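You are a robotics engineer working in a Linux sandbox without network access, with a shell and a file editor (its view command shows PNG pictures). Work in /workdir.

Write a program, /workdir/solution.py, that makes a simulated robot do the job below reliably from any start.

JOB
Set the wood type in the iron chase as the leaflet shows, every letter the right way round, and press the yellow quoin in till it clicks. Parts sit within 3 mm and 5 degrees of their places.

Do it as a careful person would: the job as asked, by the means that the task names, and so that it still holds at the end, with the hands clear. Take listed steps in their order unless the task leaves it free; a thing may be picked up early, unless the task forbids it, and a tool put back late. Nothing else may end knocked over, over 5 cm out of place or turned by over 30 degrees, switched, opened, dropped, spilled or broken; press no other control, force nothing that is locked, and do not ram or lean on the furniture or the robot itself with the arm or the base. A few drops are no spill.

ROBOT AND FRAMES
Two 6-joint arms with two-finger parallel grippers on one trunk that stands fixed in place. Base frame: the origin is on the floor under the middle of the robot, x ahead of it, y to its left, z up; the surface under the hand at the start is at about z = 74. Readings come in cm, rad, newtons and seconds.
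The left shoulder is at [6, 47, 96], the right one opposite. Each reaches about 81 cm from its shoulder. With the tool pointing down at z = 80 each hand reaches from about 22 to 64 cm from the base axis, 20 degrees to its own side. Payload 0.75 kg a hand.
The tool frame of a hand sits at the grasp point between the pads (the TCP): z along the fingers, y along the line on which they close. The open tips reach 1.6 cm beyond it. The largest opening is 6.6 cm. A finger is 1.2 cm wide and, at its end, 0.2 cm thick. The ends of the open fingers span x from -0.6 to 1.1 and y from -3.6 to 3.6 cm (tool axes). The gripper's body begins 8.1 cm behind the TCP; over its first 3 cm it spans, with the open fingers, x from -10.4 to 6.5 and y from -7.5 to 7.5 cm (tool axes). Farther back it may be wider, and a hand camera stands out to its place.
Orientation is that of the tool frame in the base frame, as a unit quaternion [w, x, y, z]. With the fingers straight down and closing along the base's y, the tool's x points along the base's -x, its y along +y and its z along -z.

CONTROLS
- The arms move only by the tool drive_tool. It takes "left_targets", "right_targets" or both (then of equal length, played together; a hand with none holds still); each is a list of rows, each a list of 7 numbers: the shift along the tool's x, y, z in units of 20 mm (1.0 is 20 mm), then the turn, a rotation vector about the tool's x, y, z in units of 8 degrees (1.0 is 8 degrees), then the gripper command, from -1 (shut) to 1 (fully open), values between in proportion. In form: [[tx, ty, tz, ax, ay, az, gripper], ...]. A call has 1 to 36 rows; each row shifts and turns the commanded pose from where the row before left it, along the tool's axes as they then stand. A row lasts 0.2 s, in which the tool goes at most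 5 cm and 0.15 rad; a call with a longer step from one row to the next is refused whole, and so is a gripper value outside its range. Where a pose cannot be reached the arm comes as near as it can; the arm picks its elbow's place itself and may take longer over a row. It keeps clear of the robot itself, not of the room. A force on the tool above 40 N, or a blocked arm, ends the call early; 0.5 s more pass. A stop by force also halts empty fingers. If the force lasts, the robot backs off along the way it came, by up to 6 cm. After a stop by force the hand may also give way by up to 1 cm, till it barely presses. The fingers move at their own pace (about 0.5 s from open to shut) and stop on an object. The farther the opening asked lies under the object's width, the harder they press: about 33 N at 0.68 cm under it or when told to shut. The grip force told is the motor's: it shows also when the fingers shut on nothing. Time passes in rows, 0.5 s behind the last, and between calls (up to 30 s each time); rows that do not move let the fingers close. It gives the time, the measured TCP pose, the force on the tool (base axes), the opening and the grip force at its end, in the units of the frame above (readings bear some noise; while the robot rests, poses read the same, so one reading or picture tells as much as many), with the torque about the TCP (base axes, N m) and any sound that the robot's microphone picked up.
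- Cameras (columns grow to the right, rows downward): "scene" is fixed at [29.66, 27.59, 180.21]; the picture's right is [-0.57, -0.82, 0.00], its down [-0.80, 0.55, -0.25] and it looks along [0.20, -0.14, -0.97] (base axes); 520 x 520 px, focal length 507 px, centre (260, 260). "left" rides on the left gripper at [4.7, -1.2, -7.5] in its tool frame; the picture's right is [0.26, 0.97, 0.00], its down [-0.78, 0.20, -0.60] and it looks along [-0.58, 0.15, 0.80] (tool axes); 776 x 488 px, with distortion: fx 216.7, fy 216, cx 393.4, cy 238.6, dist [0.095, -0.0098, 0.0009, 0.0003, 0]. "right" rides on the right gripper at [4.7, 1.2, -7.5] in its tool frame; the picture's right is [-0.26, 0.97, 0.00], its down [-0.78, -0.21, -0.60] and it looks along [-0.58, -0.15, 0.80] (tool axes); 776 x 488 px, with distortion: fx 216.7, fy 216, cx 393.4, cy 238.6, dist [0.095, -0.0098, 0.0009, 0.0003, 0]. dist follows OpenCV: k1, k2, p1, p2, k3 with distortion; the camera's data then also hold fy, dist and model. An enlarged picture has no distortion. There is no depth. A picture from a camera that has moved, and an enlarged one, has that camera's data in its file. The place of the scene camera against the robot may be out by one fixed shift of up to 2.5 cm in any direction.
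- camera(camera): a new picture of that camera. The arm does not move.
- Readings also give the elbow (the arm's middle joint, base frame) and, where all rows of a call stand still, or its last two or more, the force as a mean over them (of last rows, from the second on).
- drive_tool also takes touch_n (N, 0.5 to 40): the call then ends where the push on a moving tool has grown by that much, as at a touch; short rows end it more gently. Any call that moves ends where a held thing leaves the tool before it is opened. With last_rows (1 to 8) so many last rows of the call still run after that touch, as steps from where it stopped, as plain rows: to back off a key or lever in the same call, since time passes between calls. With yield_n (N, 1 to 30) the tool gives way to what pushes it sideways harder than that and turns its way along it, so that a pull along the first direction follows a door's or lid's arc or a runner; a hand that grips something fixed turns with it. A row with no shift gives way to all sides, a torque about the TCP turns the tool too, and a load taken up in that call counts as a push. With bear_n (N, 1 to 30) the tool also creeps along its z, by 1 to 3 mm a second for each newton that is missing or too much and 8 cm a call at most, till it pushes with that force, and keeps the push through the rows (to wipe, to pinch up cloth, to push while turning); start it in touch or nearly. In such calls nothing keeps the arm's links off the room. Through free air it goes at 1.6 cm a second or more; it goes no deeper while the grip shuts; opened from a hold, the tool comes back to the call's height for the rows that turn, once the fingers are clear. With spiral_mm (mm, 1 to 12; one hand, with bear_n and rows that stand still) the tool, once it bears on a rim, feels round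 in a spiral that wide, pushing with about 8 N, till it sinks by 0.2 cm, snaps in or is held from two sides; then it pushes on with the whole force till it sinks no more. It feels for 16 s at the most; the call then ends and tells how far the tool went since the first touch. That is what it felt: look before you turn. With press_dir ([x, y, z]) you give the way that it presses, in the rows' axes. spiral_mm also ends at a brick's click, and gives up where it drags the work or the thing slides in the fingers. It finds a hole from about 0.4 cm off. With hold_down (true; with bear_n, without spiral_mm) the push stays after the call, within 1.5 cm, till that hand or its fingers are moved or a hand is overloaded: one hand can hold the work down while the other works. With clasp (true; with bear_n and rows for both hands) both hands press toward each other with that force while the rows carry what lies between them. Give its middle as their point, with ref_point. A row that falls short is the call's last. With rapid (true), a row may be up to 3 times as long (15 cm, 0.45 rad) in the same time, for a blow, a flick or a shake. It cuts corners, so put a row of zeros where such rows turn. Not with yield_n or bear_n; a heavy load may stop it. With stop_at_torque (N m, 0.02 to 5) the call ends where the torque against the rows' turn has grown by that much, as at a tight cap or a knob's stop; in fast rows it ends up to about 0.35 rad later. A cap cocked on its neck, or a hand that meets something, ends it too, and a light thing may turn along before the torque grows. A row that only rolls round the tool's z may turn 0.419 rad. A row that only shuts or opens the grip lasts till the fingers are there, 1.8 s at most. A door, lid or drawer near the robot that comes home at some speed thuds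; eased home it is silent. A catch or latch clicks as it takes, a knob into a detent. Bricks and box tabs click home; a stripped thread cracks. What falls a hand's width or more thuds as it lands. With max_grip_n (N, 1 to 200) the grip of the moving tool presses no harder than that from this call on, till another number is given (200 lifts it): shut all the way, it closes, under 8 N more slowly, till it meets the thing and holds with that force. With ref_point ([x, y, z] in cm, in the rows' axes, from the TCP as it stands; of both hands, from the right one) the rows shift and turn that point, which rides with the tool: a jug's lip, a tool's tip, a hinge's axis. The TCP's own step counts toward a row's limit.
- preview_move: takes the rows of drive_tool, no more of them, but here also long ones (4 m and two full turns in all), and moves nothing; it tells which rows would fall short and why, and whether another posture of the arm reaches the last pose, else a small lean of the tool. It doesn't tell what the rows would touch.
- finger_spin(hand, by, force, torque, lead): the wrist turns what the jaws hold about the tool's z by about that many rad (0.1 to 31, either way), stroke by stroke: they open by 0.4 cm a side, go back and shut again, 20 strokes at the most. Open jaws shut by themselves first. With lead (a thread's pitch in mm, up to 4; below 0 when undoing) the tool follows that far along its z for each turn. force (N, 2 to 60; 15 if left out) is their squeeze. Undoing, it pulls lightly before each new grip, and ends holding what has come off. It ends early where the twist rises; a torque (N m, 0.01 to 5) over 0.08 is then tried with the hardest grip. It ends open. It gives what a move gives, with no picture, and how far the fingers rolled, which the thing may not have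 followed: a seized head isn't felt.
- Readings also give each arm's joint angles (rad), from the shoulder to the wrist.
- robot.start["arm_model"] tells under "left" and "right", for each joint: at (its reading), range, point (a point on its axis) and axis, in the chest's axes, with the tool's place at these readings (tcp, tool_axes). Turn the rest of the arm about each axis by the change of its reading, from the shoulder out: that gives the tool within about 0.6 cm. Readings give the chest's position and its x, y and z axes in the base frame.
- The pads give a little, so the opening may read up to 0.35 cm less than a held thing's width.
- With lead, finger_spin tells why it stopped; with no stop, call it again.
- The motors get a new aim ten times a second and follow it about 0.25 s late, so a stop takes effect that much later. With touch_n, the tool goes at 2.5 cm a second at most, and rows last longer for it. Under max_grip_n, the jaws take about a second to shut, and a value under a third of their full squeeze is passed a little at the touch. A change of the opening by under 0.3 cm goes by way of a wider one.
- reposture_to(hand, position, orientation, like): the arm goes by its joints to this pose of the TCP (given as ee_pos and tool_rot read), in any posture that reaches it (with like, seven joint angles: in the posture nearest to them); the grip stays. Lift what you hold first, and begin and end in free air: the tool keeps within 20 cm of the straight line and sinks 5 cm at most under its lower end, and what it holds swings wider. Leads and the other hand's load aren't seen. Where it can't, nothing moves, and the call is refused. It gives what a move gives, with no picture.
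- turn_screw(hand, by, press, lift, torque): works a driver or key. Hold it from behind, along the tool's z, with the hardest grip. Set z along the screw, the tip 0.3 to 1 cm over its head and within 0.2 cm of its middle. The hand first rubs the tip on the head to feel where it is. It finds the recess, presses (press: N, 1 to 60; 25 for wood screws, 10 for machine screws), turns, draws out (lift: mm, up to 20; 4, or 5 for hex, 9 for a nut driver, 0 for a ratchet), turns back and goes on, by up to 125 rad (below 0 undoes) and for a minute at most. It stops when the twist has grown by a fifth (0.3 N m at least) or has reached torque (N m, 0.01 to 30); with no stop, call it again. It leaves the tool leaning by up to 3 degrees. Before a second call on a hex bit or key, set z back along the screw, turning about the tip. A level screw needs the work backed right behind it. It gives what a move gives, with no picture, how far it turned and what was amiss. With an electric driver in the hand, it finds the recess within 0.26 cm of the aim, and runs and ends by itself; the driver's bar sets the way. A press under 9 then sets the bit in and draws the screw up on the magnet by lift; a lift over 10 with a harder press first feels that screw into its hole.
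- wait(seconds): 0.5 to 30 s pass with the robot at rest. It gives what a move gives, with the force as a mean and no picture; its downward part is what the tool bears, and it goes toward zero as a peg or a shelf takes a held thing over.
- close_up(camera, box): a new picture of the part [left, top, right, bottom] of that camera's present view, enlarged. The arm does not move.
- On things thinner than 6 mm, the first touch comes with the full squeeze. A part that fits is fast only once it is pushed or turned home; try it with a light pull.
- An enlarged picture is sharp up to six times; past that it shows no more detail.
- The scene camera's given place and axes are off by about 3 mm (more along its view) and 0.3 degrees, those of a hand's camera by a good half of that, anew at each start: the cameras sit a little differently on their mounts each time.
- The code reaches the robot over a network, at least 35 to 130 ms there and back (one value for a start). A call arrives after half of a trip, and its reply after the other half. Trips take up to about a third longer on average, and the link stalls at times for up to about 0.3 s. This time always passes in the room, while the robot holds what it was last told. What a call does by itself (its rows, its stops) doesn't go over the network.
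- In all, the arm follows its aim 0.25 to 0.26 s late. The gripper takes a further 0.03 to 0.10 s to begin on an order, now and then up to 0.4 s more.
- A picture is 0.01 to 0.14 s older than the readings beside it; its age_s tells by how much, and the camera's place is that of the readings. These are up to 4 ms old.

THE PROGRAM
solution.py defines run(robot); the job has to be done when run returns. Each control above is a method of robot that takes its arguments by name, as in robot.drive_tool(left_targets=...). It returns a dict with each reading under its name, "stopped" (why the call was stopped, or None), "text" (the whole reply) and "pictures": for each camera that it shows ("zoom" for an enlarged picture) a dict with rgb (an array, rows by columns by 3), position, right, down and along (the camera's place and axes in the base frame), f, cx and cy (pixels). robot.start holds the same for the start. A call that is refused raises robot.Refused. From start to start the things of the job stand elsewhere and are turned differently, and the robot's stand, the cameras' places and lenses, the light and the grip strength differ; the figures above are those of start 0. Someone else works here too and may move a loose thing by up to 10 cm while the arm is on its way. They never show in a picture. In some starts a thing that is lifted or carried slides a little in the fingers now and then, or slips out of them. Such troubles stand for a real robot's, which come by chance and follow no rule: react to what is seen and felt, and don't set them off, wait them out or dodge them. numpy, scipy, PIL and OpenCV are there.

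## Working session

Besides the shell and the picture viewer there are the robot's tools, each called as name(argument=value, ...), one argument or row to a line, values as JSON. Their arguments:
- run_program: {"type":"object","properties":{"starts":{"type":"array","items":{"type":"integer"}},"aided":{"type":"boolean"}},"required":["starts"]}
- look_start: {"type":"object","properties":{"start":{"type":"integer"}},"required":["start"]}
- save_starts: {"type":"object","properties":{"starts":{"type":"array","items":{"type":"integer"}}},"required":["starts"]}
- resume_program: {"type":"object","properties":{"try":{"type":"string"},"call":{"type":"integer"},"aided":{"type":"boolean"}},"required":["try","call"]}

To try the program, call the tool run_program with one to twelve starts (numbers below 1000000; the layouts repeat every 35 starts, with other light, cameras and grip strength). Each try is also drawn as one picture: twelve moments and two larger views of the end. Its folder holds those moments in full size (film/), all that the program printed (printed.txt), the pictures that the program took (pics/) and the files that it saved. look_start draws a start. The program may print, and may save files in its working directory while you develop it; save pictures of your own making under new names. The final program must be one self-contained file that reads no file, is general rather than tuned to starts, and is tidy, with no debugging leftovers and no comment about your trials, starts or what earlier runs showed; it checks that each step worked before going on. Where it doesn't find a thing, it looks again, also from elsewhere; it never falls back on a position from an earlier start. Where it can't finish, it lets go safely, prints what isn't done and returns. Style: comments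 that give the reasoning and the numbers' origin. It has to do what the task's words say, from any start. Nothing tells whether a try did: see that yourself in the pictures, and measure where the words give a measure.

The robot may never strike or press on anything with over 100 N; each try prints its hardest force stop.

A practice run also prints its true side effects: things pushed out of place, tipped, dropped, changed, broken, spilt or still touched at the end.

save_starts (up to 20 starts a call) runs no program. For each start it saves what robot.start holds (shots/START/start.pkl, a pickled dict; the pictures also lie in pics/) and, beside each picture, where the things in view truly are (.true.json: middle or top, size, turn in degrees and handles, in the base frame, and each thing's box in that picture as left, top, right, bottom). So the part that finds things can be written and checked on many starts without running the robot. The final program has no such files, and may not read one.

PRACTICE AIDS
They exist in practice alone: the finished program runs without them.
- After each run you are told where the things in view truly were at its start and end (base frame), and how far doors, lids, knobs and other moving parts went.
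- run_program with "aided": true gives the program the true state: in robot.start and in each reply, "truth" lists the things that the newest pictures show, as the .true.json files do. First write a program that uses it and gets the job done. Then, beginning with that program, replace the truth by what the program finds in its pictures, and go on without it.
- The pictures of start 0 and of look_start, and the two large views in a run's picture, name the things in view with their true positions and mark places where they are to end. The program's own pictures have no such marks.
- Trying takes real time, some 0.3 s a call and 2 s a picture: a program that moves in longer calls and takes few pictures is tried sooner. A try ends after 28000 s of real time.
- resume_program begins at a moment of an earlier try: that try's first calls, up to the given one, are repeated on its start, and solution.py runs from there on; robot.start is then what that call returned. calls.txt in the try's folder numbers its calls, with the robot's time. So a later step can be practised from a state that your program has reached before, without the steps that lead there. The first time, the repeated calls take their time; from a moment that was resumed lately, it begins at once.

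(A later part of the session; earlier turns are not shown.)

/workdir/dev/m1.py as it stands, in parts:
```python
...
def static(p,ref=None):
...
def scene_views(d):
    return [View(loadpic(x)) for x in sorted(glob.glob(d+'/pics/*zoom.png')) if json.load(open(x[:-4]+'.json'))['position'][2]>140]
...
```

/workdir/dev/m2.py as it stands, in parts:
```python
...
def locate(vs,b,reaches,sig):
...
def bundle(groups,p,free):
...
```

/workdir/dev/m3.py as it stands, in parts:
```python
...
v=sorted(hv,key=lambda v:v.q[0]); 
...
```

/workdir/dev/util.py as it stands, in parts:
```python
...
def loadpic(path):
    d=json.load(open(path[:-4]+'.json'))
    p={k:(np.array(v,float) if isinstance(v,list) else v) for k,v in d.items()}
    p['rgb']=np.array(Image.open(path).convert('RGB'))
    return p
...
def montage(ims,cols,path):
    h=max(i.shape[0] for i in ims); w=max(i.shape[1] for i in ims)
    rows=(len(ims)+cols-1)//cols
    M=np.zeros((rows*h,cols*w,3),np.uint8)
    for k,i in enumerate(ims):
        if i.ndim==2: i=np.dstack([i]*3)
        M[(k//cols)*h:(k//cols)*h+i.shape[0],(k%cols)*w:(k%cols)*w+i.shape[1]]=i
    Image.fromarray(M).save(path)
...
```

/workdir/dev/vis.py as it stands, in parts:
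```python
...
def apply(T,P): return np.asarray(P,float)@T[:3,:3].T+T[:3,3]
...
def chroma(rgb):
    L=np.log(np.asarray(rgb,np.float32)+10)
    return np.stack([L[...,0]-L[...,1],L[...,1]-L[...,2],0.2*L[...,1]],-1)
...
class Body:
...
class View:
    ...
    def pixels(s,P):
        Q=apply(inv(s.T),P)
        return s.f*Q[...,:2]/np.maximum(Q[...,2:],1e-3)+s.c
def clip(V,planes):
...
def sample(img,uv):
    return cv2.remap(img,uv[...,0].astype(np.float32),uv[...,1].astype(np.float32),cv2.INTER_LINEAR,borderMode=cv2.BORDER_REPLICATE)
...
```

```bash
cd /workdir; cat dev/vis.py; cat dev/util.py
```

```text
import numpy as np, cv2
from scipy.spatial.transform import Rotation
EX,EY,EZ=np.eye(3)
def rot(v): return cv2.Rodrigues(np.asarray(v,float))[0]
def rotvec(R): return Rotation.from_matrix(R).as_rotvec()
def unit(v): return v/np.linalg.norm(v,axis=-1,keepdims=True)
def pose(R=np.eye(3),p=(0,0,0)):
    T=np.eye(4); T[:3,:3]=R; T[:3,3]=p; return T
def inv(T): return pose(T[:3,:3].T,-T[:3,:3].T@T[:3,3])
def apply(T,P): return np.asarray(P,float)@T[:3,:3].T+T[:3,3]
def moved(T,d): return pose(rot(d[3:])@T[:3,:3],T[:3,3]+d[:3])
def offset(T,T0): return np.r_[T[:3,3]-T0[:3,3],rotvec(T[:3,:3]@T0[:3,:3].T)]

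UNKNOWN,TABLE,GREEN,RIM,IRON,IRON_SIDE,BED,RED,YELLOW,WOOD,INK,BROWN,KNOB,HAND=range(14)
PALETTE=np.array([[100,100,100],[115,115,115],[62,95,72],[195,155,105],[88,88,90],[35,35,36],[165,165,165],[165,60,60],[210,170,65],[175,125,72],[66,62,60],[125,84,60],[62,62,62],[30,30,30]],np.float32)
def chroma(rgb):
    L=np.log(np.asarray(rgb,np.float32)+10)
    return np.stack([L[...,0]-L[...,1],L[...,1]-L[...,2],0.2*L[...,1]],-1)
HUE=chroma(PALETTE)
def rect(x0,x1,y0,y1): return [(x0,y0),(x1,y0),(x1,y1),(x0,y1)]
class Shape:
    def __init__(s,spacing=0.2):
        s.faces=[]; s.spacing=spacing; s.rim=[]
    def face(s,loops,colour):
        loops=[np.array(l,float) for l in loops]; v=loops[0]
        n=unit(np.cross(v,np.roll(v,-1,0)).sum(0))
        for l in loops:
            for a,b in zip(l,np.roll(l,-1,0)):
                k=max(1,int(round(np.linalg.norm(b-a)/s.spacing)))
                P=a+np.outer((np.arange(k)+.5)/k,b-a)
                s.rim.append(np.c_[P,np.tile(unit(b-a),(k,1)),np.full(k,len(s.faces))])
        s.faces.append((loops,n,colour))
    def flat(s,loops,z,colour): s.face([[(x,y,z) for x,y in l] for l in loops],colour)
    def prism(s,loops,z0,z1,colour,side=None,base=False):
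        s.flat(loops,z1,colour)
        if base: s.flat([l[::-1] for l in loops],z0,colour)
        for l in loops:
            for (x,y),(u,v) in zip(l,l[1:]+l[:1]):
                s.face([[(x,y,z0),(u,v,z0),(u,v,z1),(x,y,z1)]],colour if side is None else side)
    def done(s):
        s.rim=np.vstack(s.rim); s.normals=np.array([f[1] for f in s.faces]); s.anchors=np.array([f[0][0][0] for f in s.faces])
        s.colours=np.array([f[2] for f in s.faces]); V=np.vstack([l for f in s.faces for l in f[0]])
        s.lo,s.hi=V.min(0),V.max(0); s.corners=np.array([[x,y,z] for x in (s.lo[0],s.hi[0]) for y in (s.lo[1],s.hi[1]) for z in (s.lo[2],s.hi[2])])
        return s
class Body:
    def __init__(s,shape,T): s.shape=shape; s.T=T
class View:
    def __init__(s,pic):
        s.rgb=pic['rgb'].astype(np.float32); s.h,s.w=s.rgb.shape[:2]
        s.f=pic['f']; s.c=np.array([pic['cx'],pic['cy']])-0.5
        U,_,V=np.linalg.svd(np.stack([pic['right'],pic['down'],pic['along']],1))
        s.T=pose(U@V,pic['position'])
        s.hue=chroma(cv2.GaussianBlur(s.rgb,(0,0),0.7))
    def pixels(s,P):
        Q=apply(inv(s.T),P)
        return s.f*Q[...,:2]/np.maximum(Q[...,2:],1e-3)+s.c
def clip(V,planes):
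    for n in planes:
        d=V@n
        if (d>=0).all(): continue
        out=[]
        for i in range(len(V)):
            if (d[i-1]>=0)!=(d[i]>=0): out.append(V[i-1]+(V[i]-V[i-1])*d[i-1]/(d[i-1]-d[i]))
            if d[i]>=0: out.append(V[i])
        V=np.array(out).reshape(-1,3)
    return V
class Render:
    def __init__(s,view,bodies):
        w,h,f,c=view.w,view.h,view.f,view.c
        s.face=np.zeros((h,w),np.int32); s.near=np.zeros((h,w),np.float32)
        s.first=[]; colours=[[UNKNOWN]]; owner=[[-1]]; count=1
        planes=np.array([[f,0,c[0]+2],[-f,0,w+2-c[0]],[0,f,c[1]+2],[0,-f,h+2-c[1]]])
        xs=((np.arange(w)-c[0])/f).astype(np.float32); ys=((np.arange(h)-c[1])/f).astype(np.float32)
        for k,b in enumerate(bodies):
            sh=b.shape; T=inv(view.T)@b.T; s.first.append(count); colours.append(sh.colours); owner.append(np.full(len(sh.colours),k)); count+=len(sh.faces)
            side=apply(T,sh.corners)@planes.T
            if (side<0).all(0).any(): continue
            N=sh.normals@T[:3,:3].T; D=(N*apply(T,sh.anchors)).sum(1)
            for i in np.nonzero(D<-1e-6)[0]:
                loops=[apply(T,l) for l in sh.faces[i][0]]
                if (side<0).any(): loops=[l for l in (clip(l,planes) for l in loops) if len(l)>2]
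                if not loops: continue
                loops=[f*l[:,:2]/np.maximum(l[:,2:],1e-6)+c for l in loops]
                lo=np.maximum(np.floor(loops[0].min(0)),0).astype(int); hi=np.minimum(np.ceil(loops[0].max(0))+1,[w,h]).astype(int)
                if (hi<=lo).any(): continue
                m=np.zeros((hi[1]-lo[1],hi[0]-lo[0]),np.uint8)
                cv2.fillPoly(m,[np.round((l-lo)*16).astype(np.int32) for l in loops],1,shift=4)
                n=(N[i]/D[i]).astype(np.float32); win=np.s_[lo[1]:hi[1],lo[0]:hi[0]]
                z=n[0]*xs[lo[0]:hi[0]]+(n[1]*ys[lo[1]:hi[1],None]+n[2])
                m=(m>0)&(z>s.near[win])
                s.near[win][m]=z[m]; s.face[win][m]=s.first[k]+i
        s.colours=np.concatenate(colours); s.owner=np.concatenate(owner)
    def at(s,uv):
        h,w=s.face.shape; return np.clip(np.round(uv[:,1]).astype(int),0,h-1),np.clip(np.round(uv[:,0]).astype(int),0,w-1)
def sample(img,uv):
    return cv2.remap(img,uv[...,0].astype(np.float32),uv[...,1].astype(np.float32),cv2.INTER_LINEAR,borderMode=cv2.BORDER_REPLICATE)
def profiles(img,uv,n,offs):
    t=np.c_[-n[:,1],n[:,0]]
    return sum(sample(img,(uv+a*t)[:,None]+offs[None,:,None]*n[:,None]) for a in (-1.2,0,1.2))/3
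def peak(score,k):
    i=np.arange(len(k)); k=np.clip(k,1,score.shape[1]-2); a,b,c=score[i,k-1],score[i,k],score[i,k+1]
    return k+np.clip(0.5*(a-c)/np.minimum(a-2*b+c,-1e-6),-1,1)
def directions(view,T,P,D):
    Q=apply(inv(view.T)@T,P); ok=Q[:,2]>1
    uv=view.pixels(apply(T,P)); t=view.pixels(apply(T,P+0.01*D))-uv
    t/=np.maximum(np.linalg.norm(t,axis=1,keepdims=True),1e-9)
    ok&=(uv>3).all(1)&(uv<[view.w-4,view.h-4]).all(1)
    return uv,np.c_[-t[:,1],t[:,0]],Q[:,2],ok
def find_edges(view,ren,k,body,reach):
    """Outline points of a body that should show, with where the picture has them."""
    sh=body.shape; P,D,F=sh.rim[:,:3],sh.rim[:,3:6],sh.rim[:,6].astype(int)
    uv,n,z,ok=directions(view,body.T,P,D)
    eye=apply(inv(body.T),view.T[:3,3])
    ok&=((eye-P)*sh.normals[F]).sum(1)>0
    idx=np.nonzero(ok)[0]; P,F,uv,n,z=P[ok],F[ok],uv[ok],n[ok],z[ok]
    inn,out=ren.at(uv-1.6*n),ren.at(uv+1.6*n)
    ci,co=sh.colours[F],ren.colours[ren.face[out]]
    slack=0.05+5*z/view.f
    ok=(ren.owner[ren.face[inn]]==k)&(ren.colours[ren.face[inn]]==ci)&(1/np.maximum(ren.near[inn],1e-6)>z-slack)
    ok&=(ren.owner[ren.face[out]]==k)|(1/np.maximum(ren.near[out],1e-6)>z-0.3*slack)
    d=HUE[co]-HUE[ci]; size=np.linalg.norm(d,axis=1)
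    ok&=(size>0.12)&(co!=HAND)&(co!=UNKNOWN)
    if not ok.any(): return None
    idx,P,uv,n,d,size=idx[ok],P[ok],uv[ok],n[ok],d[ok],size[ok]
    offs=np.arange(-reach-3,reach+4.); hue=profiles(view.hue,uv,n,offs); offs=offs[2:-2]
    step=np.einsum('nkc,nc->nk',hue[:,4:]-hue[:,:-4],d/size[:,None]**2)
    best=np.argmax(np.minimum(step,0.5+0.3*step)*(1-0.5*(offs/(reach+1))**2),1); strength=step[np.arange(len(best)),best]
    at=np.interp(peak(step,best),np.arange(len(offs)),offs)
    fine=np.arange(-3,3.1,0.5); rgb=profiles(view.rgb,uv+at[:,None]*n,n,fine)
    g=np.linalg.norm(rgb[:,3:]-rgb[:,:-3],axis=2); at=at+(peak(g,np.argmax(g*np.hanning(14)[2:-2],1))-4.5)*0.5
    good=(strength>0.15)&(np.abs(offs[best])<=reach)
    return dict(idx=idx,P=P,n=n,uv=uv+at[:,None]*n,good=good,at=at)
def find_lines(view,ren,body,reach):
    L=body.shape.lines; uv,n,z,ok=directions(view,body.T,L[:,:3],L[:,3:])
    ok&=z<view.f/8
    for a in (-reach-3,0,reach+3): ok&=ren.colours[ren.face[ren.at(uv+a*n)]]==GREEN
    if not ok.any(): return None
    P,uv,n=L[ok,:3],uv[ok],n[ok]
    offs=np.arange(-reach-3,reach+4.); v=profiles(view.hue[...,2]*5,uv,n,offs); offs=offs[2:-2]
    ridge=v[:,2:-2]-0.5*(v[:,4:]+v[:,:-4])-0.3*np.abs(v[:,4:]-v[:,:-4]); best=np.argmax(ridge,1)
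    at=np.interp(peak(ridge,best),np.arange(len(offs)),offs)
    good=(ridge[np.arange(len(best)),best]>0.02)&(np.abs(offs[best])<=reach)
    return dict(idx=np.nonzero(ok)[0],P=P,n=n,uv=uv+at[:,None]*n,good=good,at=at)
def misfit(view,T,m):
    """Residuals in pixels, and their change with the body's pose (shift, turn about its origin)."""
    W=apply(T,m['P']); Q=apply(inv(view.T),W); xy=Q[:,:2]/Q[:,2:]
    r=((view.f*xy+view.c-m['uv'])*m['n']).sum(1)
    g=(view.f/Q[:,2:]*np.c_[m['n'],-(m['n']*xy).sum(1)])@view.T[:3,:3].T
    return r,np.c_[g,np.cross(W-T[:3,3],g)],-np.c_[g,np.cross(W-view.T[:3,3],g)]
def finger_shape(side,pad=0.0):
    """One finger, tip edge's inner side at y=0; cross-sections (z, x0, x1, inner y, outer y)."""
    cuts=[(1.6+pad,-0.58,0.58,0,0.18),(-3.2,-2.25,1.65,0.33,2.1),(-4.6,-2.75,2.6,0.42,2.45),(-5.4,-2.8,2.85,0.48,2.5),(-8.1,-2.1,2.1,0.5,2.55)]
    rings=[[(a-pad,side*(i-pad),z),(b+pad,side*(i-pad),z),(b+pad,side*(o+pad),z),(a-pad,side*(o+pad),z)][::side] for z,a,b,i,o in cuts]
    s=Shape(); s.face([rings[0]],HAND)
    for u,v in zip(rings,rings[1:]):
        for i in range(4):
            s.face([[u[i],u[i-1],v[i-1]]],HAND); s.face([[u[i],v[i-1],v[i]]],HAND)
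    return s.done()
FINGER={k:finger_shape(k,0.12) for k in (1,-1)}
def fingers(tool,gap): return [Body(FINGER[k],tool@pose(p=(0,k*gap/2,0))) for k in (1,-1)]
def tukey(r,c): return np.clip(1-(r/c)**2,0,None)**2
import json,pickle,numpy as np,cv2,glob
from PIL import Image
def loadpic(path):
    d=json.load(open(path[:-4]+'.json'))
    p={k:(np.array(v,float) if isinstance(v,list) else v) for k,v in d.items()}
    p['rgb']=np.array(Image.open(path).convert('RGB'))
    return p
def project(p,P):
    d=np.asarray(P,float)-p['position']
    z=d@p['along']; x=d@p['right']/z; y=d@p['down']/z
    if p.get('dist') is not None:
        k1,k2,p1,p2,k3=p['dist']; r2=x*x+y*y; k=1+k1*r2+k2*r2**2+k3*r2**3
        x,y=x*k+2*p1*x*y+p2*(r2+2*x*x), y*k+p1*(r2+2*y*y)+2*p2*x*y
    return np.stack([p['cx']+p['f']*x,p['cy']+p.get('fy',p['f'])*y],-1)
def top(p,x0,x1,y0,y1,z,res):
    xs=np.arange(x1,x0,-res); ys=np.arange(y1,y0,-res)
    X,Y=np.meshgrid(xs,ys,indexing='ij')
    uv=project(p,np.stack([X,Y,np.full_like(X,z)],-1)).astype(np.float32)-0.5
    return cv2.remap(p['rgb'],uv[...,0],uv[...,1],cv2.INTER_CUBIC)
def montage(ims,cols,path):
    h=max(i.shape[0] for i in ims); w=max(i.shape[1] for i in ims)
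    rows=(len(ims)+cols-1)//cols
    M=np.zeros((rows*h,cols*w,3),np.uint8)
    for k,i in enumerate(ims):
        if i.ndim==2: i=np.dstack([i]*3)
        M[(k//cols)*h:(k//cols)*h+i.shape[0],(k%cols)*w:(k%cols)*w+i.shape[1]]=i
    Image.fromarray(M).save(path)
def start(s): return pickle.load(open(f'/workdir/shots/{s}/start.pkl','rb'))
```

```bash
cd /workdir; cat dev/m1.py; cat dev/m2.py; cat dev/collect.py
```

```text
import sys; sys.path.insert(0,'/workdir/dev')
from util import *; from vis import *
np.set_printoptions(precision=3,suppress=True,linewidth=200)
P0=dict(ix=7.8,iy=8.4,ox=9.2,oy=9.8,H=1.1,bed=0.1,r0=8.1,r1=8.9,ry=5.05,y0=-7.5,y1=-6.35,yy=7.9,bx0=-20.8,bx1=11.2,by=32,byc=0,gx0=-20.4,gx1=10.8,gy=31.6,th=0.9,gz=0.0,lx=-0.3,ly=0.0,lsx=2.0,lsy=2.0)
def static(p,ref=None):
    s=Shape(0.4); g=lambda k:p[k]
    s.flat([rect(-60,60,-80,80)],-g('th'),TABLE)
    s.prism([rect(g('bx0'),g('bx1'),g('byc')-g('by'),g('byc')+g('by'))],-g('th'),-0.02+g('gz'),RIM)
    s.flat([rect(g('gx0'),g('gx1'),g('byc')-g('gy'),g('byc')+g('gy'))],0,GREEN)
    s.prism([rect(-g('ox'),g('ox'),-g('oy'),g('oy')),rect(-g('ix'),g('ix'),-g('iy'),g('iy'))[::-1]],0,g('H'),IRON,IRON_SIDE)
    s.flat([rect(-g('ix'),g('ix'),-g('iy'),g('iy'))],g('bed'),BED)
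    s.flat([rect(g('r0'),g('r1'),-g('ry'),g('ry'))],g('H')+0.01,RED)
    s.flat([rect(g('y0'),g('y1'),-g('yy'),g('yy'))],g('bed')+0.01,YELLOW)
    L=[(g('lx')+i*g('lsx'),g('ly')+(j+.5)*g('lsy'),0,0,1,0) for i in range(-10,6) for j in range(-15,15)]
    L+=[(g('lx')+(i+.5)*g('lsx'),g('ly')+j*g('lsy'),0,1,0,0) for i in range(-10,5) for j in range(-15,16)]
    s.lines=np.array(L,float)
    return s.done()
def scene_views(d):
    return [View(loadpic(x)) for x in sorted(glob.glob(d+'/pics/*zoom.png')) if json.load(open(x[:-4]+'.json'))['position'][2]>140]
def overlay(v,bodies,ms=()):
    ren=Render(v,bodies); im=v.rgb.astype(np.uint8).copy()
    c=ren.colours[ren.face]; e=(c!=np.roll(c,1,0))|(c!=np.roll(c,1,1))
    im[e]=(im[e]*0.4+np.array([0,150,150])).astype(np.uint8)
    for m in ms:
        if m is None: continue
        for (u,w),g in zip(m['uv'],m['good']): im[int(np.clip(round(w),0,v.h-1)),int(np.clip(round(u),0,v.w-1))]=(255,255,0) if g else (255,0,0)
    return im
def chase_guess(v):
    im=top(dict(position=v.T[:3,3],right=v.T[:3,0],down=v.T[:3,1],along=v.T[:3,2],f=v.f,cx=v.c[0]+.5,cy=v.c[1]+.5,rgb=v.rgb),30,70,-25,30,76,0.1)
    h=chroma(im); m=((h[...,0]>0.5)&(h[...,1]<0.25)).astype(np.uint8)
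    n,lab,st,c=cv2.connectedComponentsWithStats(m); k=1+np.argmax(st[1:,2])
    return np.array([70-c[k,1]*.1-8.5,30-c[k,0]*.1,74.9])
if __name__=='__main__':
    out=[]
    for s in (0,26):
        vs=scene_views(f'runs/008_start{s}'); b=Body(static(P0),pose(p=chase_guess(vs[0]))); print(b.T[:3,3])
        out+=[overlay(v,[b],[find_lines(v,Render(v,[b]),b,4)]) for v in vs[:3]]
    montage(out,3,'pics/a.png')
from m1 import *
import os,re
def quat(q): return Rotation.from_quat([q[1],q[2],q[3],q[0]]).as_matrix()
def mount(s,h):
    st=start(s); p=st['pictures'][h]; v=View(p)
    return inv(pose(quat(st[h+'_tool_rot']),st[h+'_ee_pos']))@v.T
def hand_views(d,s):
    out=[]
    for x in sorted(glob.glob(d+'/pics/*zoom.png')):
        p=loadpic(x)
        if p['position'][2]<140: v=View(p); v.name=x; v.T0=v.T.copy(); out.append(v)
    for i,v in enumerate(out): v.hand='left' if i<19 else 'right'; v.M=mount(s,v.hand)
    return out
def measure(v,b,reach,lines=True):
    bodies=[b]+(fingers(v.T@inv(v.M),6.6) if hasattr(v,'M') else [])
    ren=Render(v,bodies)
    return find_edges(v,ren,0,b,reach),find_lines(v,ren,b,min(reach,4)) if lines else None
def locate(vs,b,reaches,sig):
    T0=vs[0].T.copy()
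    for reach in reaches:
        ms=[(v,m) for v in vs for m in measure(v,b,reach,reach<=6) if m is not None]
        for it in range(5):
            H=np.diag(1/sig**2); g=-H@offset(vs[0].T,T0); n=0; tot=0; ss=0
            for v,m in ms:
                r,_,J=misfit(v,b.T,m); w=m['good']*tukey(r,max(1.5,reach*1.3*0.7**it)); H=H+J.T@(J*w[:,None]); g=g-J.T@(w*r); n+=(w>0).sum(); tot+=len(r); ss+=(w*r*r).sum()
            T=moved(vs[0].T,np.linalg.solve(H,g))
            for v in vs: v.T=T
    return n/max(tot,1),np.sqrt(ss/max(n,1)),n
def coarse(v,b):
    bodies=[b]+fingers(v.T@inv(v.M),6.6)
    ren=Render(v,bodies); c=ren.colours[ren.face]
    syn=cv2.resize(HUE[c][...,:2],None,fx=.25,fy=.25,interpolation=cv2.INTER_AREA); img=cv2.resize(v.hue[...,:2],None,fx=.25,fy=.25,interpolation=cv2.INTER_AREA)
    hm=cv2.dilate(cv2.resize((c==HAND).astype(np.uint8),syn.shape[1::-1]),np.ones((3,3),np.uint8))>0
    hp=lambda a:(a-cv2.GaussianBlur(a,(0,0),6))*~hm[...,None]
    R=22; sc=cv2.matchTemplate(cv2.copyMakeBorder(hp(img),R,R,R,R,cv2.BORDER_CONSTANT),hp(syn),cv2.TM_CCORR)
    y,x=np.unravel_index(sc.argmax(),sc.shape); dx,dy=(x-R)*4/v.f,(y-R)*4/v.f
    v.T=v.T@pose(rot([dy,-dx,0]))
def bundle(groups,p,free):
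    for it in range(3):
        sh=static(p); dP={}; dL={}
        for k in free:
            s2=static({**p,k:p[k]+1e-5}); dP[k]=(s2.rim[:,:3]-sh.rim[:,:3])/1e-5; dL[k]=(s2.lines[:,:3]-sh.lines[:,:3])/1e-5
        H=np.eye(len(free))*1; g=np.zeros(len(free))
        for vs,b in groups:
            b.shape=sh; locate(vs,b,[5 if it==0 else 3],np.array([2,2,2,.02,.02,.02]))
            A=np.zeros((6+len(free),)*2); y=np.zeros(6+len(free)); A[:6,:6]=np.diag(1/np.array([2,2,2,.02,.02,.02])**2)
            for v in vs:
                for m,D in zip(measure(v,b,5),(dP,dL)):
                    if m is None: continue
                    r,Jb,Jc=misfit(v,b.T,m); w=m['good']*tukey(r,5 if it==0 else 2)
                    J=np.c_[Jc,np.stack([(Jb[:,:3]*D[k][m['idx']]).sum(1) for k in free],1)]
                    A+=J.T@(J*w[:,None]); y-=J.T@(w*r)
            K=A[6:,:6]@np.linalg.inv(A[:6,:6]); H+=A[6:,6:]-K@A[:6,6:]; g+=y[6:]-K@y[:6]
        d=np.linalg.solve(H,g)
        for k,x in zip(free,d): p[k]+=x
        print({k:round(float(p[k]),3) for k in free})
    return p
if __name__=='__main__':
    p=dict(P0); p.update(lx=-0.2,ly=1.0)
    S=(0,4,5,15,20,24,26,29); groups=[]
    for s in S:
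        vs=scene_views(f'runs/008_start{s}'); b=Body(static(p),pose(p=chase_guess(vs[0]))); T0=vs[0].T
        print(s,b.T[:3,3],locate(vs,b,[12,7,7],np.array([2,2,2,.01,.01,.01])),offset(vs[0].T,T0)); groups.append((vs,b))
    p=bundle(groups,p,[k for k in p if k not in('gz','lsx','lsy','th')])
    pickle.dump((p,[(vs[0].T,b.T) for vs,b in groups]),open('dev/static.pkl','wb'))
import sys; sys.path.insert(0,'/workdir/dev')
from lib import *
from util import project, top
import cv2
def park(A): A.joint(A.ik(np.array([4,24*A.sg,100.]),Rz(-1.65*A.sg)@DOWN))
def survey(robot,log):
    sc=robot.camera(camera='scene')['pictures']['scene']
    im=top(sc,20,74,-62,72,75.5,0.25); L=np.log(im+8.); v=(L[...,0]-0.5*L[...,1]-0.5*L[...,2]).astype(np.float32)
    g=(L[...,1]-0.7*L[...,0]-0.3*L[...,2]); ok=im.sum(2)>0
    green=(g-np.median(g[ok])>0.12)&ok
    n,lab,st,_=cv2.connectedComponentsWithStats(green.astype(np.uint8)); k=1+np.argmax(st[1:,4])
    mat=np.array([74-(st[k,1]+st[k,3]/2)*.25,72-(st[k,0]+st[k,2]/2)*.25])
    bg=cv2.medianBlur(np.clip(128+np.where(green|~ok,np.median(v[ok&~green]),v)*150,0,255).astype(np.uint8),61)
    m=((v-(bg-128.)/150>0.13)&ok).astype(np.uint8); m=cv2.morphologyEx(m,cv2.MORPH_OPEN,np.ones((4,4),np.uint8))
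    r,c=np.nonzero(m[::4,::4]); P=np.stack([74-r,72-c,np.full(len(r),75.5)],1)
    P=P[(P[:,0]<mat[0]+24)&(P[:,0]>mat[0]-19)]
    uv=project(sc,P); s=sc['f']/np.linalg.norm(sc['position']-[*mat,75]); n=28*s; h=n/2-3*s
    u,v=project(sc,[mat[0]+4.8,mat[1],75]); cs=[(u,v)]
    G=np.stack(np.meshgrid(np.arange(n/2,520-n/2+1,4),np.arange(n/2,520-n/2+1,4)),-1).reshape(-1,2)
    uv=uv[np.abs(uv-cs[0]).max(1)>h]
    while len(uv) and len(cs)<14:
        I=np.abs(G[:,None]-uv[None]).max(2)<h
        far=np.argmax(np.abs(uv-cs[0]).sum(1)); k=np.argmax(I.sum(1)+1000*I[:,far])
        if not I[k,far]: I[k,far]=True
        cs.append(G[k]); uv=uv[~I[k]]
    for u,v in cs: robot.close_up(camera='scene',box=[float(x) for x in (u-n/2,v-n/2,u+n/2,v+n/2)])
    return mat
def calib(robot,A,mat,log,seed):
    rng=np.random.default_rng(seed)
    def shot(tag):
        r=robot.close_up(camera=A.name,box=[120,20,660,360]); log.append(('pic',A.name,tag,r['pictures']['zoom'],A.r['text'],A.q,A.cp,A.cR))
    A.joint(A.ik(np.array([34,26*A.sg,98.]),Rz(-0.7*A.sg)@DOWN))
    k=0
    while k<11:
        p=np.array([mat[0]+rng.uniform(-12,8),mat[1]+rng.uniform(-14,14)+(A.sg*18 if k>7 else 0),rng.uniform(82,86)])
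        rad=p-A.S; rad[2]=0; rad/=np.linalg.norm(rad)
        lean=rng.uniform(0,0.55); d=Rz(rng.uniform(-.8,.8))@rad
        yaw=A.sg*np.pi/2 if k<4 else rng.uniform(-np.pi,np.pi)
        R=rv(np.cross(d,EZ)*lean)@Rz(yaw)@DOWN
        q=A.ik(p,R)
        if q is None or q[2]<0.45 or abs(q[5])>2.9 or A.ik(p+[0,0,4],R) is None: continue
        A.joint(A.ik(A.cp+[0,0,4],A.cR) if A.ik(A.cp+[0,0,4],A.cR) is not None else A.ik(A.cp,A.cR))
        A.joint(A.ik(p+[0,0,4],R)); A.line(p,R); shot('pose')
        if k in (1,5):
            for sg in (1,-1):
                A.joint(q+sg*np.array([.04,-.04,.04,.06,.06,.06])); A.joint(q); shot('back%d'%sg)
            b=np.array([5,18,14,8,8,8])*1e-3
            for sg in (1,-1):
                A.joint(q+sg*np.array([.04,-.04,.04,.06,.06,.06]))
                A.play([A.fk(q+a*b) for a in (0,0,1.5,1.5,-1.2,-1.2,1,1,-.8,-.8,.6,.6,-.4,-.4,0,0)]); shot('dither%d'%sg)
        k+=1
    A.line(A.cp+[0,0,3]+0.1*(A.S-A.cp),A.cR)
    A.joint(A.ik(np.array([34,26*A.sg,98.]),Rz(-0.7*A.sg)@DOWN)); park(A)
def run(robot,cal=True):
    log=[]; L=Arm(robot,'left',log); R=Arm(robot,'right',log)
    park(L); park(R)
    mat=survey(robot,log); log.append(('mat',mat))
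    if cal:
        calib(robot,L,mat,log,1); calib(robot,R,mat,log,2)
    for m in log:
        if m[0]=='pic': m[3].pop('rgb')
    pickle.dump(log,open('log.pkl','wb'))
```

View /workdir/start0/pics/000_scene.png

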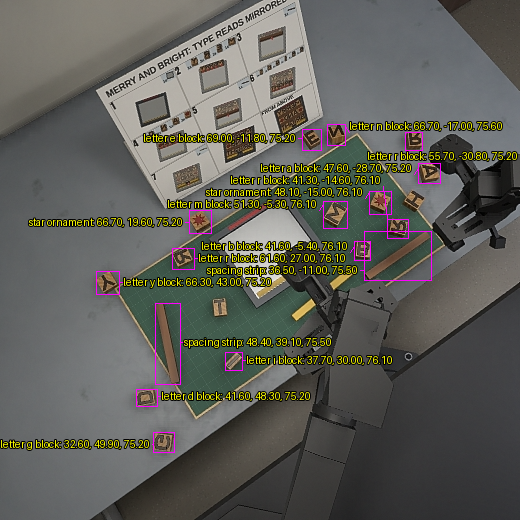

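```bash
cd /workdir; cat dev/m3.py; ls runs/008_start0/pics | head -20; python -c "
import sys; sys.path.insert(0,'dev')
from m1 import *
vs=scene_views('runs/008_start0'); print(len(vs),[v.f for v in vs])
montage([v.rgb.astype(np.uint8) for v in vs[:6]],3,'pics/a.png')
"
```

```text
from m2 import *
import warnings; warnings.simplefilter('ignore')
p,Ts=pickle.load(open('dev/static.pkl','rb')); S=(0,4,5,15,20,24,26,29)
groups=[]; hv=[]; sh=static(p)
for s,(Tc,Tb) in zip(S,Ts):
    vs=scene_views(f'runs/008_start{s}'); b=Body(sh,Tb)
    for v in vs: v.T=Tc
    groups.append((vs,b)); res=[]
    for v in hand_views(f'runs/008_start{s}',s):
        coarse(v,b); q=locate([v],b,[25,14,8,5,3],np.array([2,2,2,.1,.1,.1])); res.append('%.2f'%q[0])
        v.q=q; v.s=s; v.b=b; hv.append(v)
    print(s,' '.join(res))
good=[v for v in hv if v.q[0]>0.55]
free=[k for k in p if k not in('gz','by')]
p=bundle(groups+[([v],v.b) for v in good[::2]],p,free); p=bundle(groups+[([v],v.b) for v in good[::2]],p,free)
for v in hv: v.q=locate([v],v.b,[5,3],np.array([2,2,2,.1,.1,.1]))
pickle.dump((p,[(vs[0].T,b.T) for vs,b in groups]),open('dev/static2.pkl','wb'))
pickle.dump([(v.s,v.hand,v.name,v.T0,v.T,v.M,v.q) for v in hv],open('dev/hv.pkl','wb'))
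v=sorted(hv,key=lambda v:v.q[0]); 
montage([overlay(x,[x.b]+fingers(x.T@inv(x.M),6.6),measure(x,x.b,3)) for x in (v[0],v[20],v[100],v[-1])],2,'pics/a.png')
000_left.json
000_left.png
000_right.json
000_right.png
000_scene.json
000_scene.png
004_scene.json
004_scene.png
005_zoom.json
005_zoom.png
006_zoom.json
006_zoom.png
007_zoom.json
007_zoom.png
008_zoom.json
008_zoom.png
009_zoom.json
009_zoom.png
010_zoom.json
010_zoom.png
10 [2012.7, 2012.7, 2012.7, 2012.7, 2012.7, 2012.7, 2012.7, 2012.7, 2012.7, 2012.7]
```

View /workdir/pics/a.png

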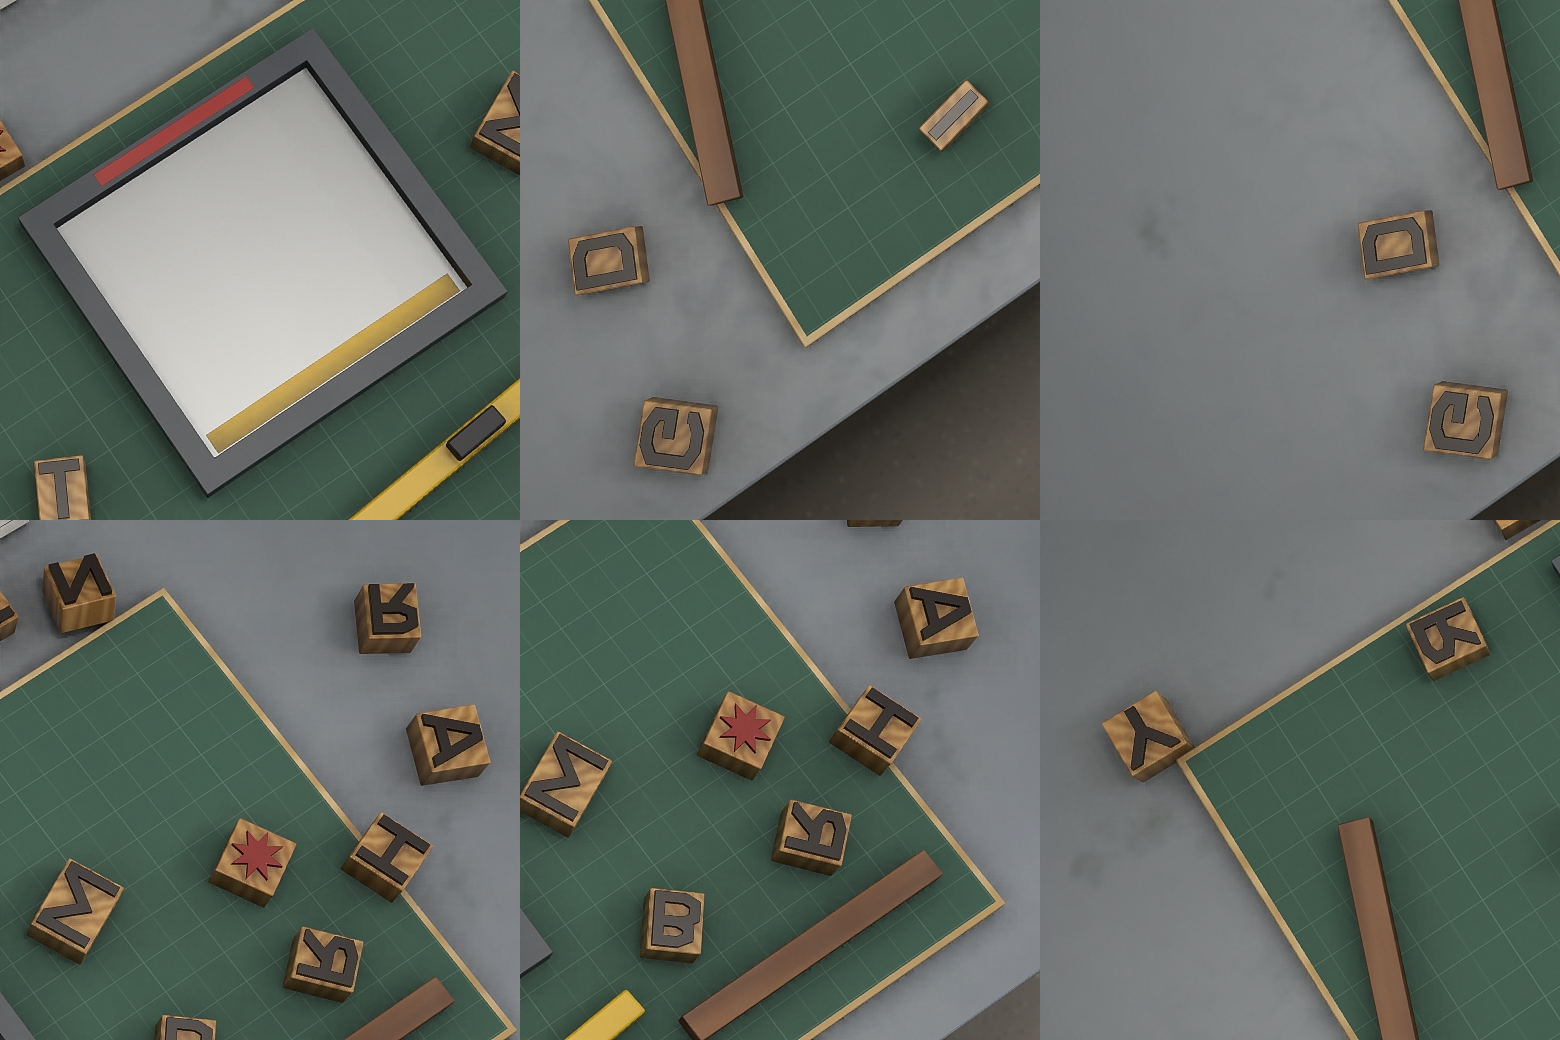

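```bash
cd /workdir; cat > dev/g1.py <<'E'
from m2 import *
def vtop(v,T,x0,x1,y0,y1,z,res):
    xs=np.arange(x1-res/2,x0,-res); ys=np.arange(y1-res/2,y0,-res)
    X,Y=np.meshgrid(xs,ys,indexing='ij')
    uv=v.pixels(apply(T,np.stack([X,Y,np.full_like(X,z)],-1)))
    ok=(uv>0).all(-1)&(uv<[v.w-1,v.h-1]).all(-1)
    return sample(v.rgb,uv)*ok[...,None],ok
if __name__=='__main__':
    p,Ts=pickle.load(open('dev/static2.pkl','rb')); S=(0,4,5,15,20,24,26,29)
    print({k:round(float(x),2) for k,x in p.items()})
    acc=[]
    for s,(Tc,Tb) in zip(S,Ts):
        a=0;n=0
        for v in scene_views(f'runs/008_start{s}'):
            v.T=Tc; im,ok=vtop(v,Tb,-22,13,-33,33,0,0.05); a=a+im; n=n+ok
        im=a/np.maximum(n,1)[...,None]; L=np.log(im[...,1]+5).astype(np.float32); hp=L-cv2.GaussianBlur(L,(0,0),4)
        h=chroma(im); g=cv2.erode(((h[...,0]<-0.15)&(n>0)).astype(np.uint8),np.ones((15,15)))
        hp[g==0]=np.nan; acc.append(hp)
        px=np.nanmean(hp,1); py=np.nanmean(hp,0)
        def pk(pr,x1):
            pr=np.nan_to_num(pr); return [(round(x1-(i+.5)*.05,2)) for i in range(5,len(pr)-5) if pr[i]==pr[i-5:i+6].max() and pr[i]>0.015]
        print(s,pk(px,13),'\n',pk(py,33))
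    m=np.nanmean(acc,0); Image.fromarray(np.clip(np.nan_to_num(m)*1500+100,0,255).astype(np.uint8)).save('pics/a.png')
E
cd /workdir; PYTHONPATH=dev python -W ignore dev/g1.py
```

```text
Traceback (most recent call last):
  File "/workdir/dev/g1.py", line 1, in <module>
    from m2 import *
  File "/workdir/dev/m2.py", line 1, in <module>
    from m1 import *
  File "/workdir/dev/m1.py", line 2, in <module>
    from util import *; from vis import *
    ^^^^^^^^^^^^^^^^^^
  File "/workdir/dev/util.py", line 1, in <module>
    import json,pickle,numpy as np,cv2,glob
ModuleNotFoundError: No module named 'cv2'
```

View /workdir/pics/a.png

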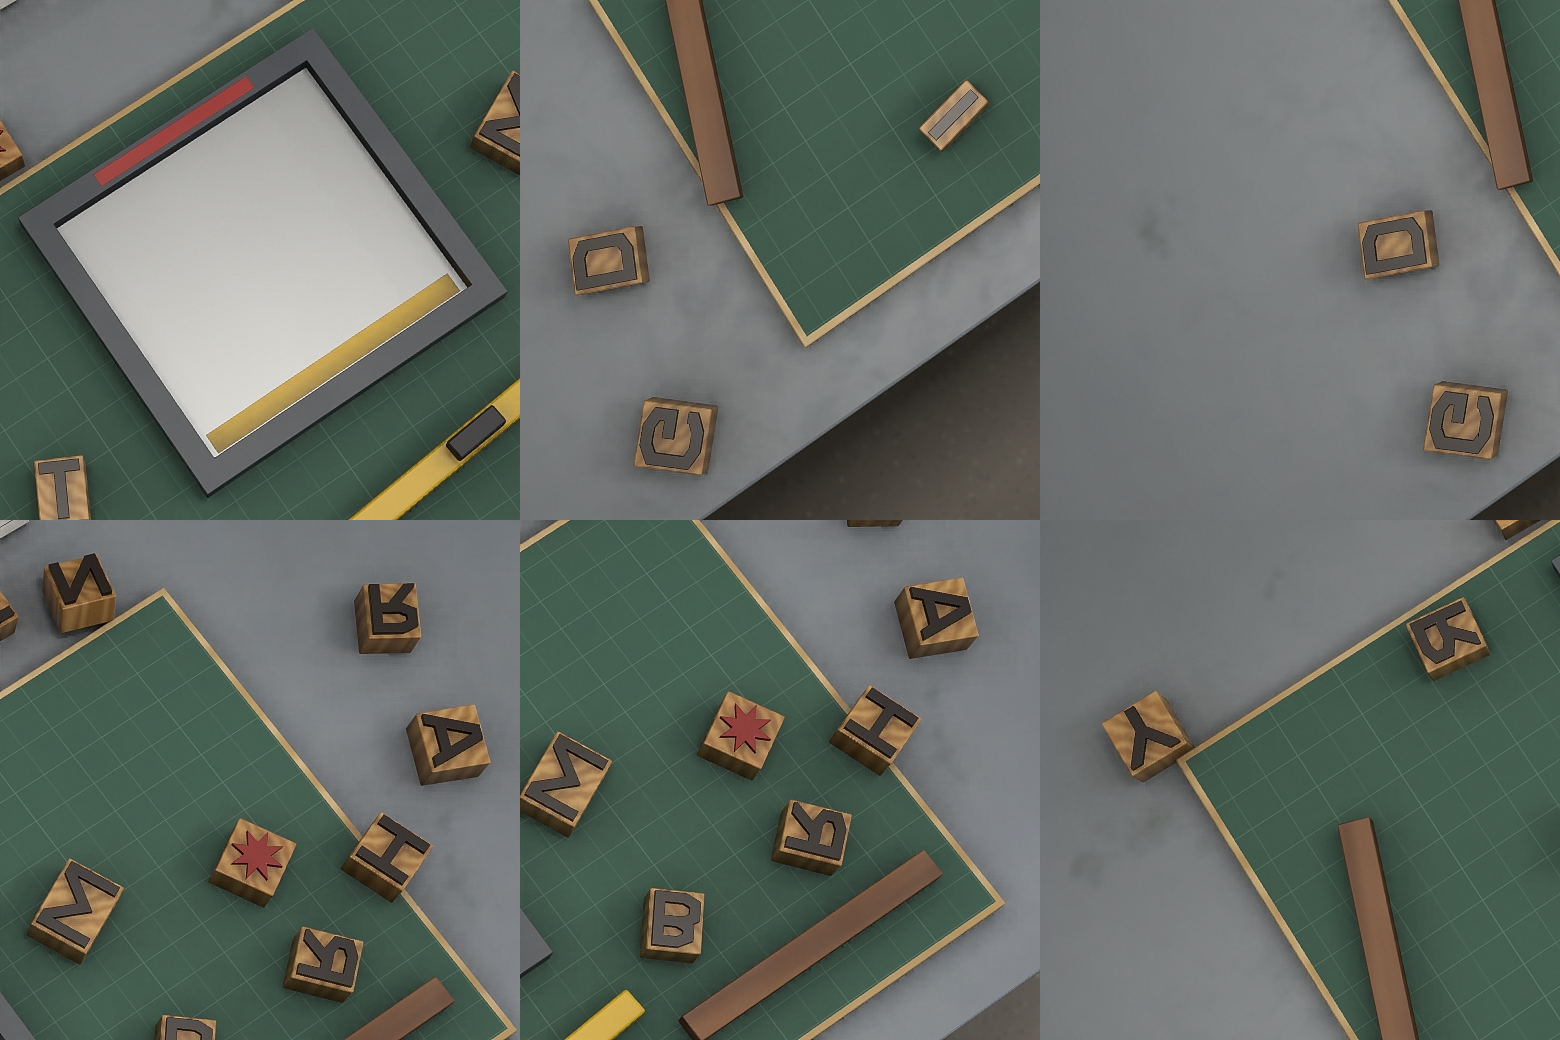

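```bash
cd /workdir; rm pics/a.png; python -W ignore dev/g1.py | head -9
```

```text
{'ix': 7.69, 'iy': 8.29, 'ox': 9.07, 'oy': 9.68, 'H': 1.47, 'bed': 0.32, 'r0': 8.0, 'r1': 8.81, 'ry': 5.01, 'y0': -7.44, 'y1': -6.26, 'yy': 7.87, 'bx0': -20.51, 'bx1': 11.47, 'by': 32.02, 'byc': 0.01, 'gx0': -20.13, 'gx1': 11.12, 'gy': 31.65, 'th': 0.92, 'gz': 0.0, 'lx': 0.01, 'ly': 0.69, 'lsx': 2.0, 'lsy': 2.0}
0 [10.03, 8.02, 6.02, 4.03, 2.02, 0.02, -2.03, -4.03, -6.03, -8.03, -9.33, -10.03, -12.03, -14.03, -16.03, -18.03] 
 [30.57, 28.52, 26.57, 24.52, 22.52, 20.57, 18.52, 16.57, 14.52, 12.52, 10.52, 10.22, 9.32, 8.52, 6.52, 4.47, 2.52, 0.52, -1.52, -3.48, -5.53, -7.53, -9.48, -11.53, -13.53, -15.53, -17.53, -19.53, -21.53, -23.53, -25.58, -27.53, -29.53]
4 [10.03, 8.02, 6.02, 4.03, 2.02, 0.02, -2.03, -4.03, -6.03, -8.03, -10.03, -12.03, -14.03, -16.03, -18.03] 
 [30.57, 28.57, 26.57, 24.52, 22.57, 20.57, 18.52, 16.57, 14.52, 12.52, 10.52, 8.52, 6.52, 4.47, 2.52, 0.52, -1.52, -3.48, -5.53, -7.53, -9.48, -10.28, -11.53, -13.53, -15.53, -17.53, -19.53, -21.53, -23.53, -25.58, -27.53, -29.53]
5 [10.03, 8.02, 6.02, 4.03, 2.02, 0.02, -2.03, -4.03, -6.03, -8.03, -10.03, -12.03, -14.03, -16.03, -18.03] 
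 [30.57, 28.57, 26.57, 24.57, 22.57, 20.57, 18.52, 16.57, 14.52, 13.77, 12.52, 10.57, 8.52, 6.52, 4.52, 2.52, 0.52, -1.48, -3.48, -5.53, -7.48, -9.48, -11.53, -13.48, -15.53, -17.53, -19.48, -21.53, -23.53, -25.53, -27.53, -29.53]
15 [10.03, 8.02, 6.02, 4.03, 2.02, 0.02, -1.98, -4.03, -6.03, -8.03, -10.03, -12.03, -14.03, -16.03, -18.03] 
 [30.57, 28.52, 26.57, 24.52, 22.57, 20.57, 18.52, 16.57, 14.52, 12.52, 10.57, 8.52, 6.52, 4.52, 2.52, 0.52, -1.48, -3.48, -5.53, -7.48, -9.48, -11.53, -13.48, -15.53, -17.53, -19.53, -21.53, -23.53, -25.58, -27.53, -29.53]
```

```bash
cd /workdir; python -c "
import json
t=json.load(open('shots/0/pics/000_scene.true.json')); print(type(t), list(t)[:5] if isinstance(t,dict) else len(t))
L=t if isinstance(t,list) else t[list(t)[0]]
for e in L[:1]+L[5:6]+L[8:9]: print(e)
"; cat > dev/g2.py <<'E'
from g1 import *
p,Ts=pickle.load(open('dev/static2.pkl','rb')); S=(0,4,5,15,20,24,26,29)
p['ly']=0.51; sh=static(p); groups=[]
for s,(Tc,Tb) in zip(S,Ts):
    vs=scene_views(f'runs/008_start{s}'); b=Body(sh,Tb)
    for v in vs: v.T=Tc
    groups.append((vs,b))
hv=pickle.load(open('dev/hv.pkl','rb')); 
for s,h,name,T0,T,M,q in [x for x in hv if x[6][0]>0.6][::3]:
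    v=View(loadpic(name)); v.T=T; v.M=M; b=groups[S.index(s)][1]; q=locate([v],b,[8,5,3],np.array([2,2,2,.1,.1,.1]))
    if q[0]>0.7: groups.append(([v],b))
print(len(groups))
free=[k for k in p if k not in('gz','lsx','lsy','byc','lx')]; p['byc']=0;p['lx']=0
for k in range(2): p=bundle(groups,p,free)
pickle.dump((p,[(vs[0].T,b.T) for vs,b in groups[:8]]),open('dev/static3.pkl','wb'))
E
python -W ignore dev/g2.py | cut -c1-400 | sed -n '1p;4p;7p'
```

```text
<class 'dict'> ['time_s', 'things']
60
{'ix': 7.681, 'iy': 8.275, 'ox': 9.061, 'oy': 9.649, 'H': 1.46, 'bed': 0.313, 'r0': 7.972, 'r1': 8.782, 'ry': 5.0, 'y0': -7.435, 'y1': -6.258, 'yy': 7.851, 'bx0': -20.476, 'bx1': 11.448, 'by': 31.926, 'gx0': -20.097, 'gx1': 11.091, 'gy': 31.561, 'th': 0.939, 'ly': 0.513}
{'ix': 7.681, 'iy': 8.275, 'ox': 9.061, 'oy': 9.649, 'H': 1.46, 'bed': 0.312, 'r0': 7.972, 'r1': 8.782, 'ry': 5.0, 'y0': -7.435, 'y1': -6.258, 'yy': 7.851, 'bx0': -20.476, 'bx1': 11.448, 'by': 31.926, 'gx0': -20.097, 'gx1': 11.091, 'gy': 31.561, 'th': 0.939, 'ly': 0.513}Traceback (most recent call last):
  File "<string>", line 5, in <module>
    for e in L[:1]+L[5:6]+L[8:9]: print(e)
             ~^^^^
TypeError: 'float' object is not subscriptable
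```

```bash
cd /workdir; python -c "
import json
t=json.load(open('shots/0/pics/000_scene.true.json'));L=t['things']
for e in L[:1]+L[5:6]+L[9:10]: print(e)
"; cat > dev/g2.py <<'E'
from g1 import *
p,Ts=pickle.load(open('dev/static2.pkl','rb')); S=(0,4,5,15,20,24,26,29)
p.update(ly=0.515,lsx=2.004,lsy=2.004,ix=7.7,iy=8.3,ox=9.1,oy=9.7,by=32,byc=0,bx0=-20.5,bx1=11.5); sh=static(p); groups=[]
for s,(Tc,Tb) in zip(S,Ts):
    vs=scene_views(f'runs/008_start{s}'); b=Body(sh,Tb)
    for v in vs: v.T=Tc
    groups.append((vs,b))
hv=pickle.load(open('dev/hv.pkl','rb')); 
for s,h,name,T0,T,M,q in [x for x in hv if x[6][0]>0.6][::3]:
    v=View(loadpic(name)); v.T=T; v.M=M; b=groups[S.index(s)][1]; q=locate([v],b,[8,5,3],np.array([2,2,2,.1,.1,.1]))
    if q[0]>0.7: groups.append(([v],b))
free=[k for k in p if k not in('gz','by','byc','ix')]
for k in range(1): p=bundle(groups,p,free)
pickle.dump((p,[(vs[0].T,b.T) for vs,b in groups[:8]]),open('dev/static3.pkl','wb'))
E
python -W ignore dev/g2.py | cut -c1-500 | tail -1
```

```text
{'name': 'letter m block', 'centre': [51.3, -5.3, 76.1], 'size': [4.4, 3.4, 2.3], 'yaw': -65.0, 'tilt': 0, 'foot_top_z': [74.9, 77.2], 'box': [323, 201, 347, 228]}
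{'name': 'spacing strip', 'centre': [48.4, 39.1, 75.5], 'size': [16.4, 1.7, 1.2], 'yaw': 160.0, 'tilt': 0, 'foot_top_z': [74.9, 76.1], 'box': [155, 303, 180, 384]}
{'name': 'letter d block', 'centre': [41.6, 48.3, 75.2], 'size': [2.8, 3.4, 2.3], 'yaw': 156.0, 'tilt': 0, 'foot_top_z': [74.0, 76.3], 'box': [136, 389, 157, 406]}Traceback (most recent call last):
  File "/workdir/dev/g2.py", line 13, in <module>
    for k in range(1): p=bundle(groups,p,free)
                         ~~~~~~^^^^^^^^^^^^^^^
  File "/workdir/dev/m2.py", line 42, in bundle
    s2=static({**p,k:p[k]+1e-5}); dP[k]=(s2.rim[:,:3]-sh.rim[:,:3])/1e-5; dL[k]=(s2.lines[:,:3]-sh.lines[:,:3])/1e-5
                                         ~~~~~~~~~~~~^~~~~~~~~~~~~
ValueError: operands could not be broadcast together with shapes (4734,3) (4728,3) 
```

```bash
cd /workdir; sed -i 's/ix=7.7,iy=8.3,ox=9.1,oy=9.7/ix=7.7,iy=8.301,ox=9.101,oy=9.701/' dev/g2.py; python -W ignore dev/g2.py | cut -c1-500 | tail -1
```

```text
{'iy': 8.291, 'ox': 9.067, 'oy': 9.673, 'H': 1.466, 'bed': 0.317, 'r0': 7.994, 'r1': 8.806, 'ry': 5.011, 'y0': -7.438, 'y1': -6.26, 'yy': 7.869, 'bx0': -20.503, 'bx1': 11.473, 'gx0': -20.122, 'gx1': 11.116, 'gy': 31.639, 'th': 0.947, 'lx': 0.006, 'ly': 0.514, 'lsx': 2.003, 'lsy': 2.003}
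```

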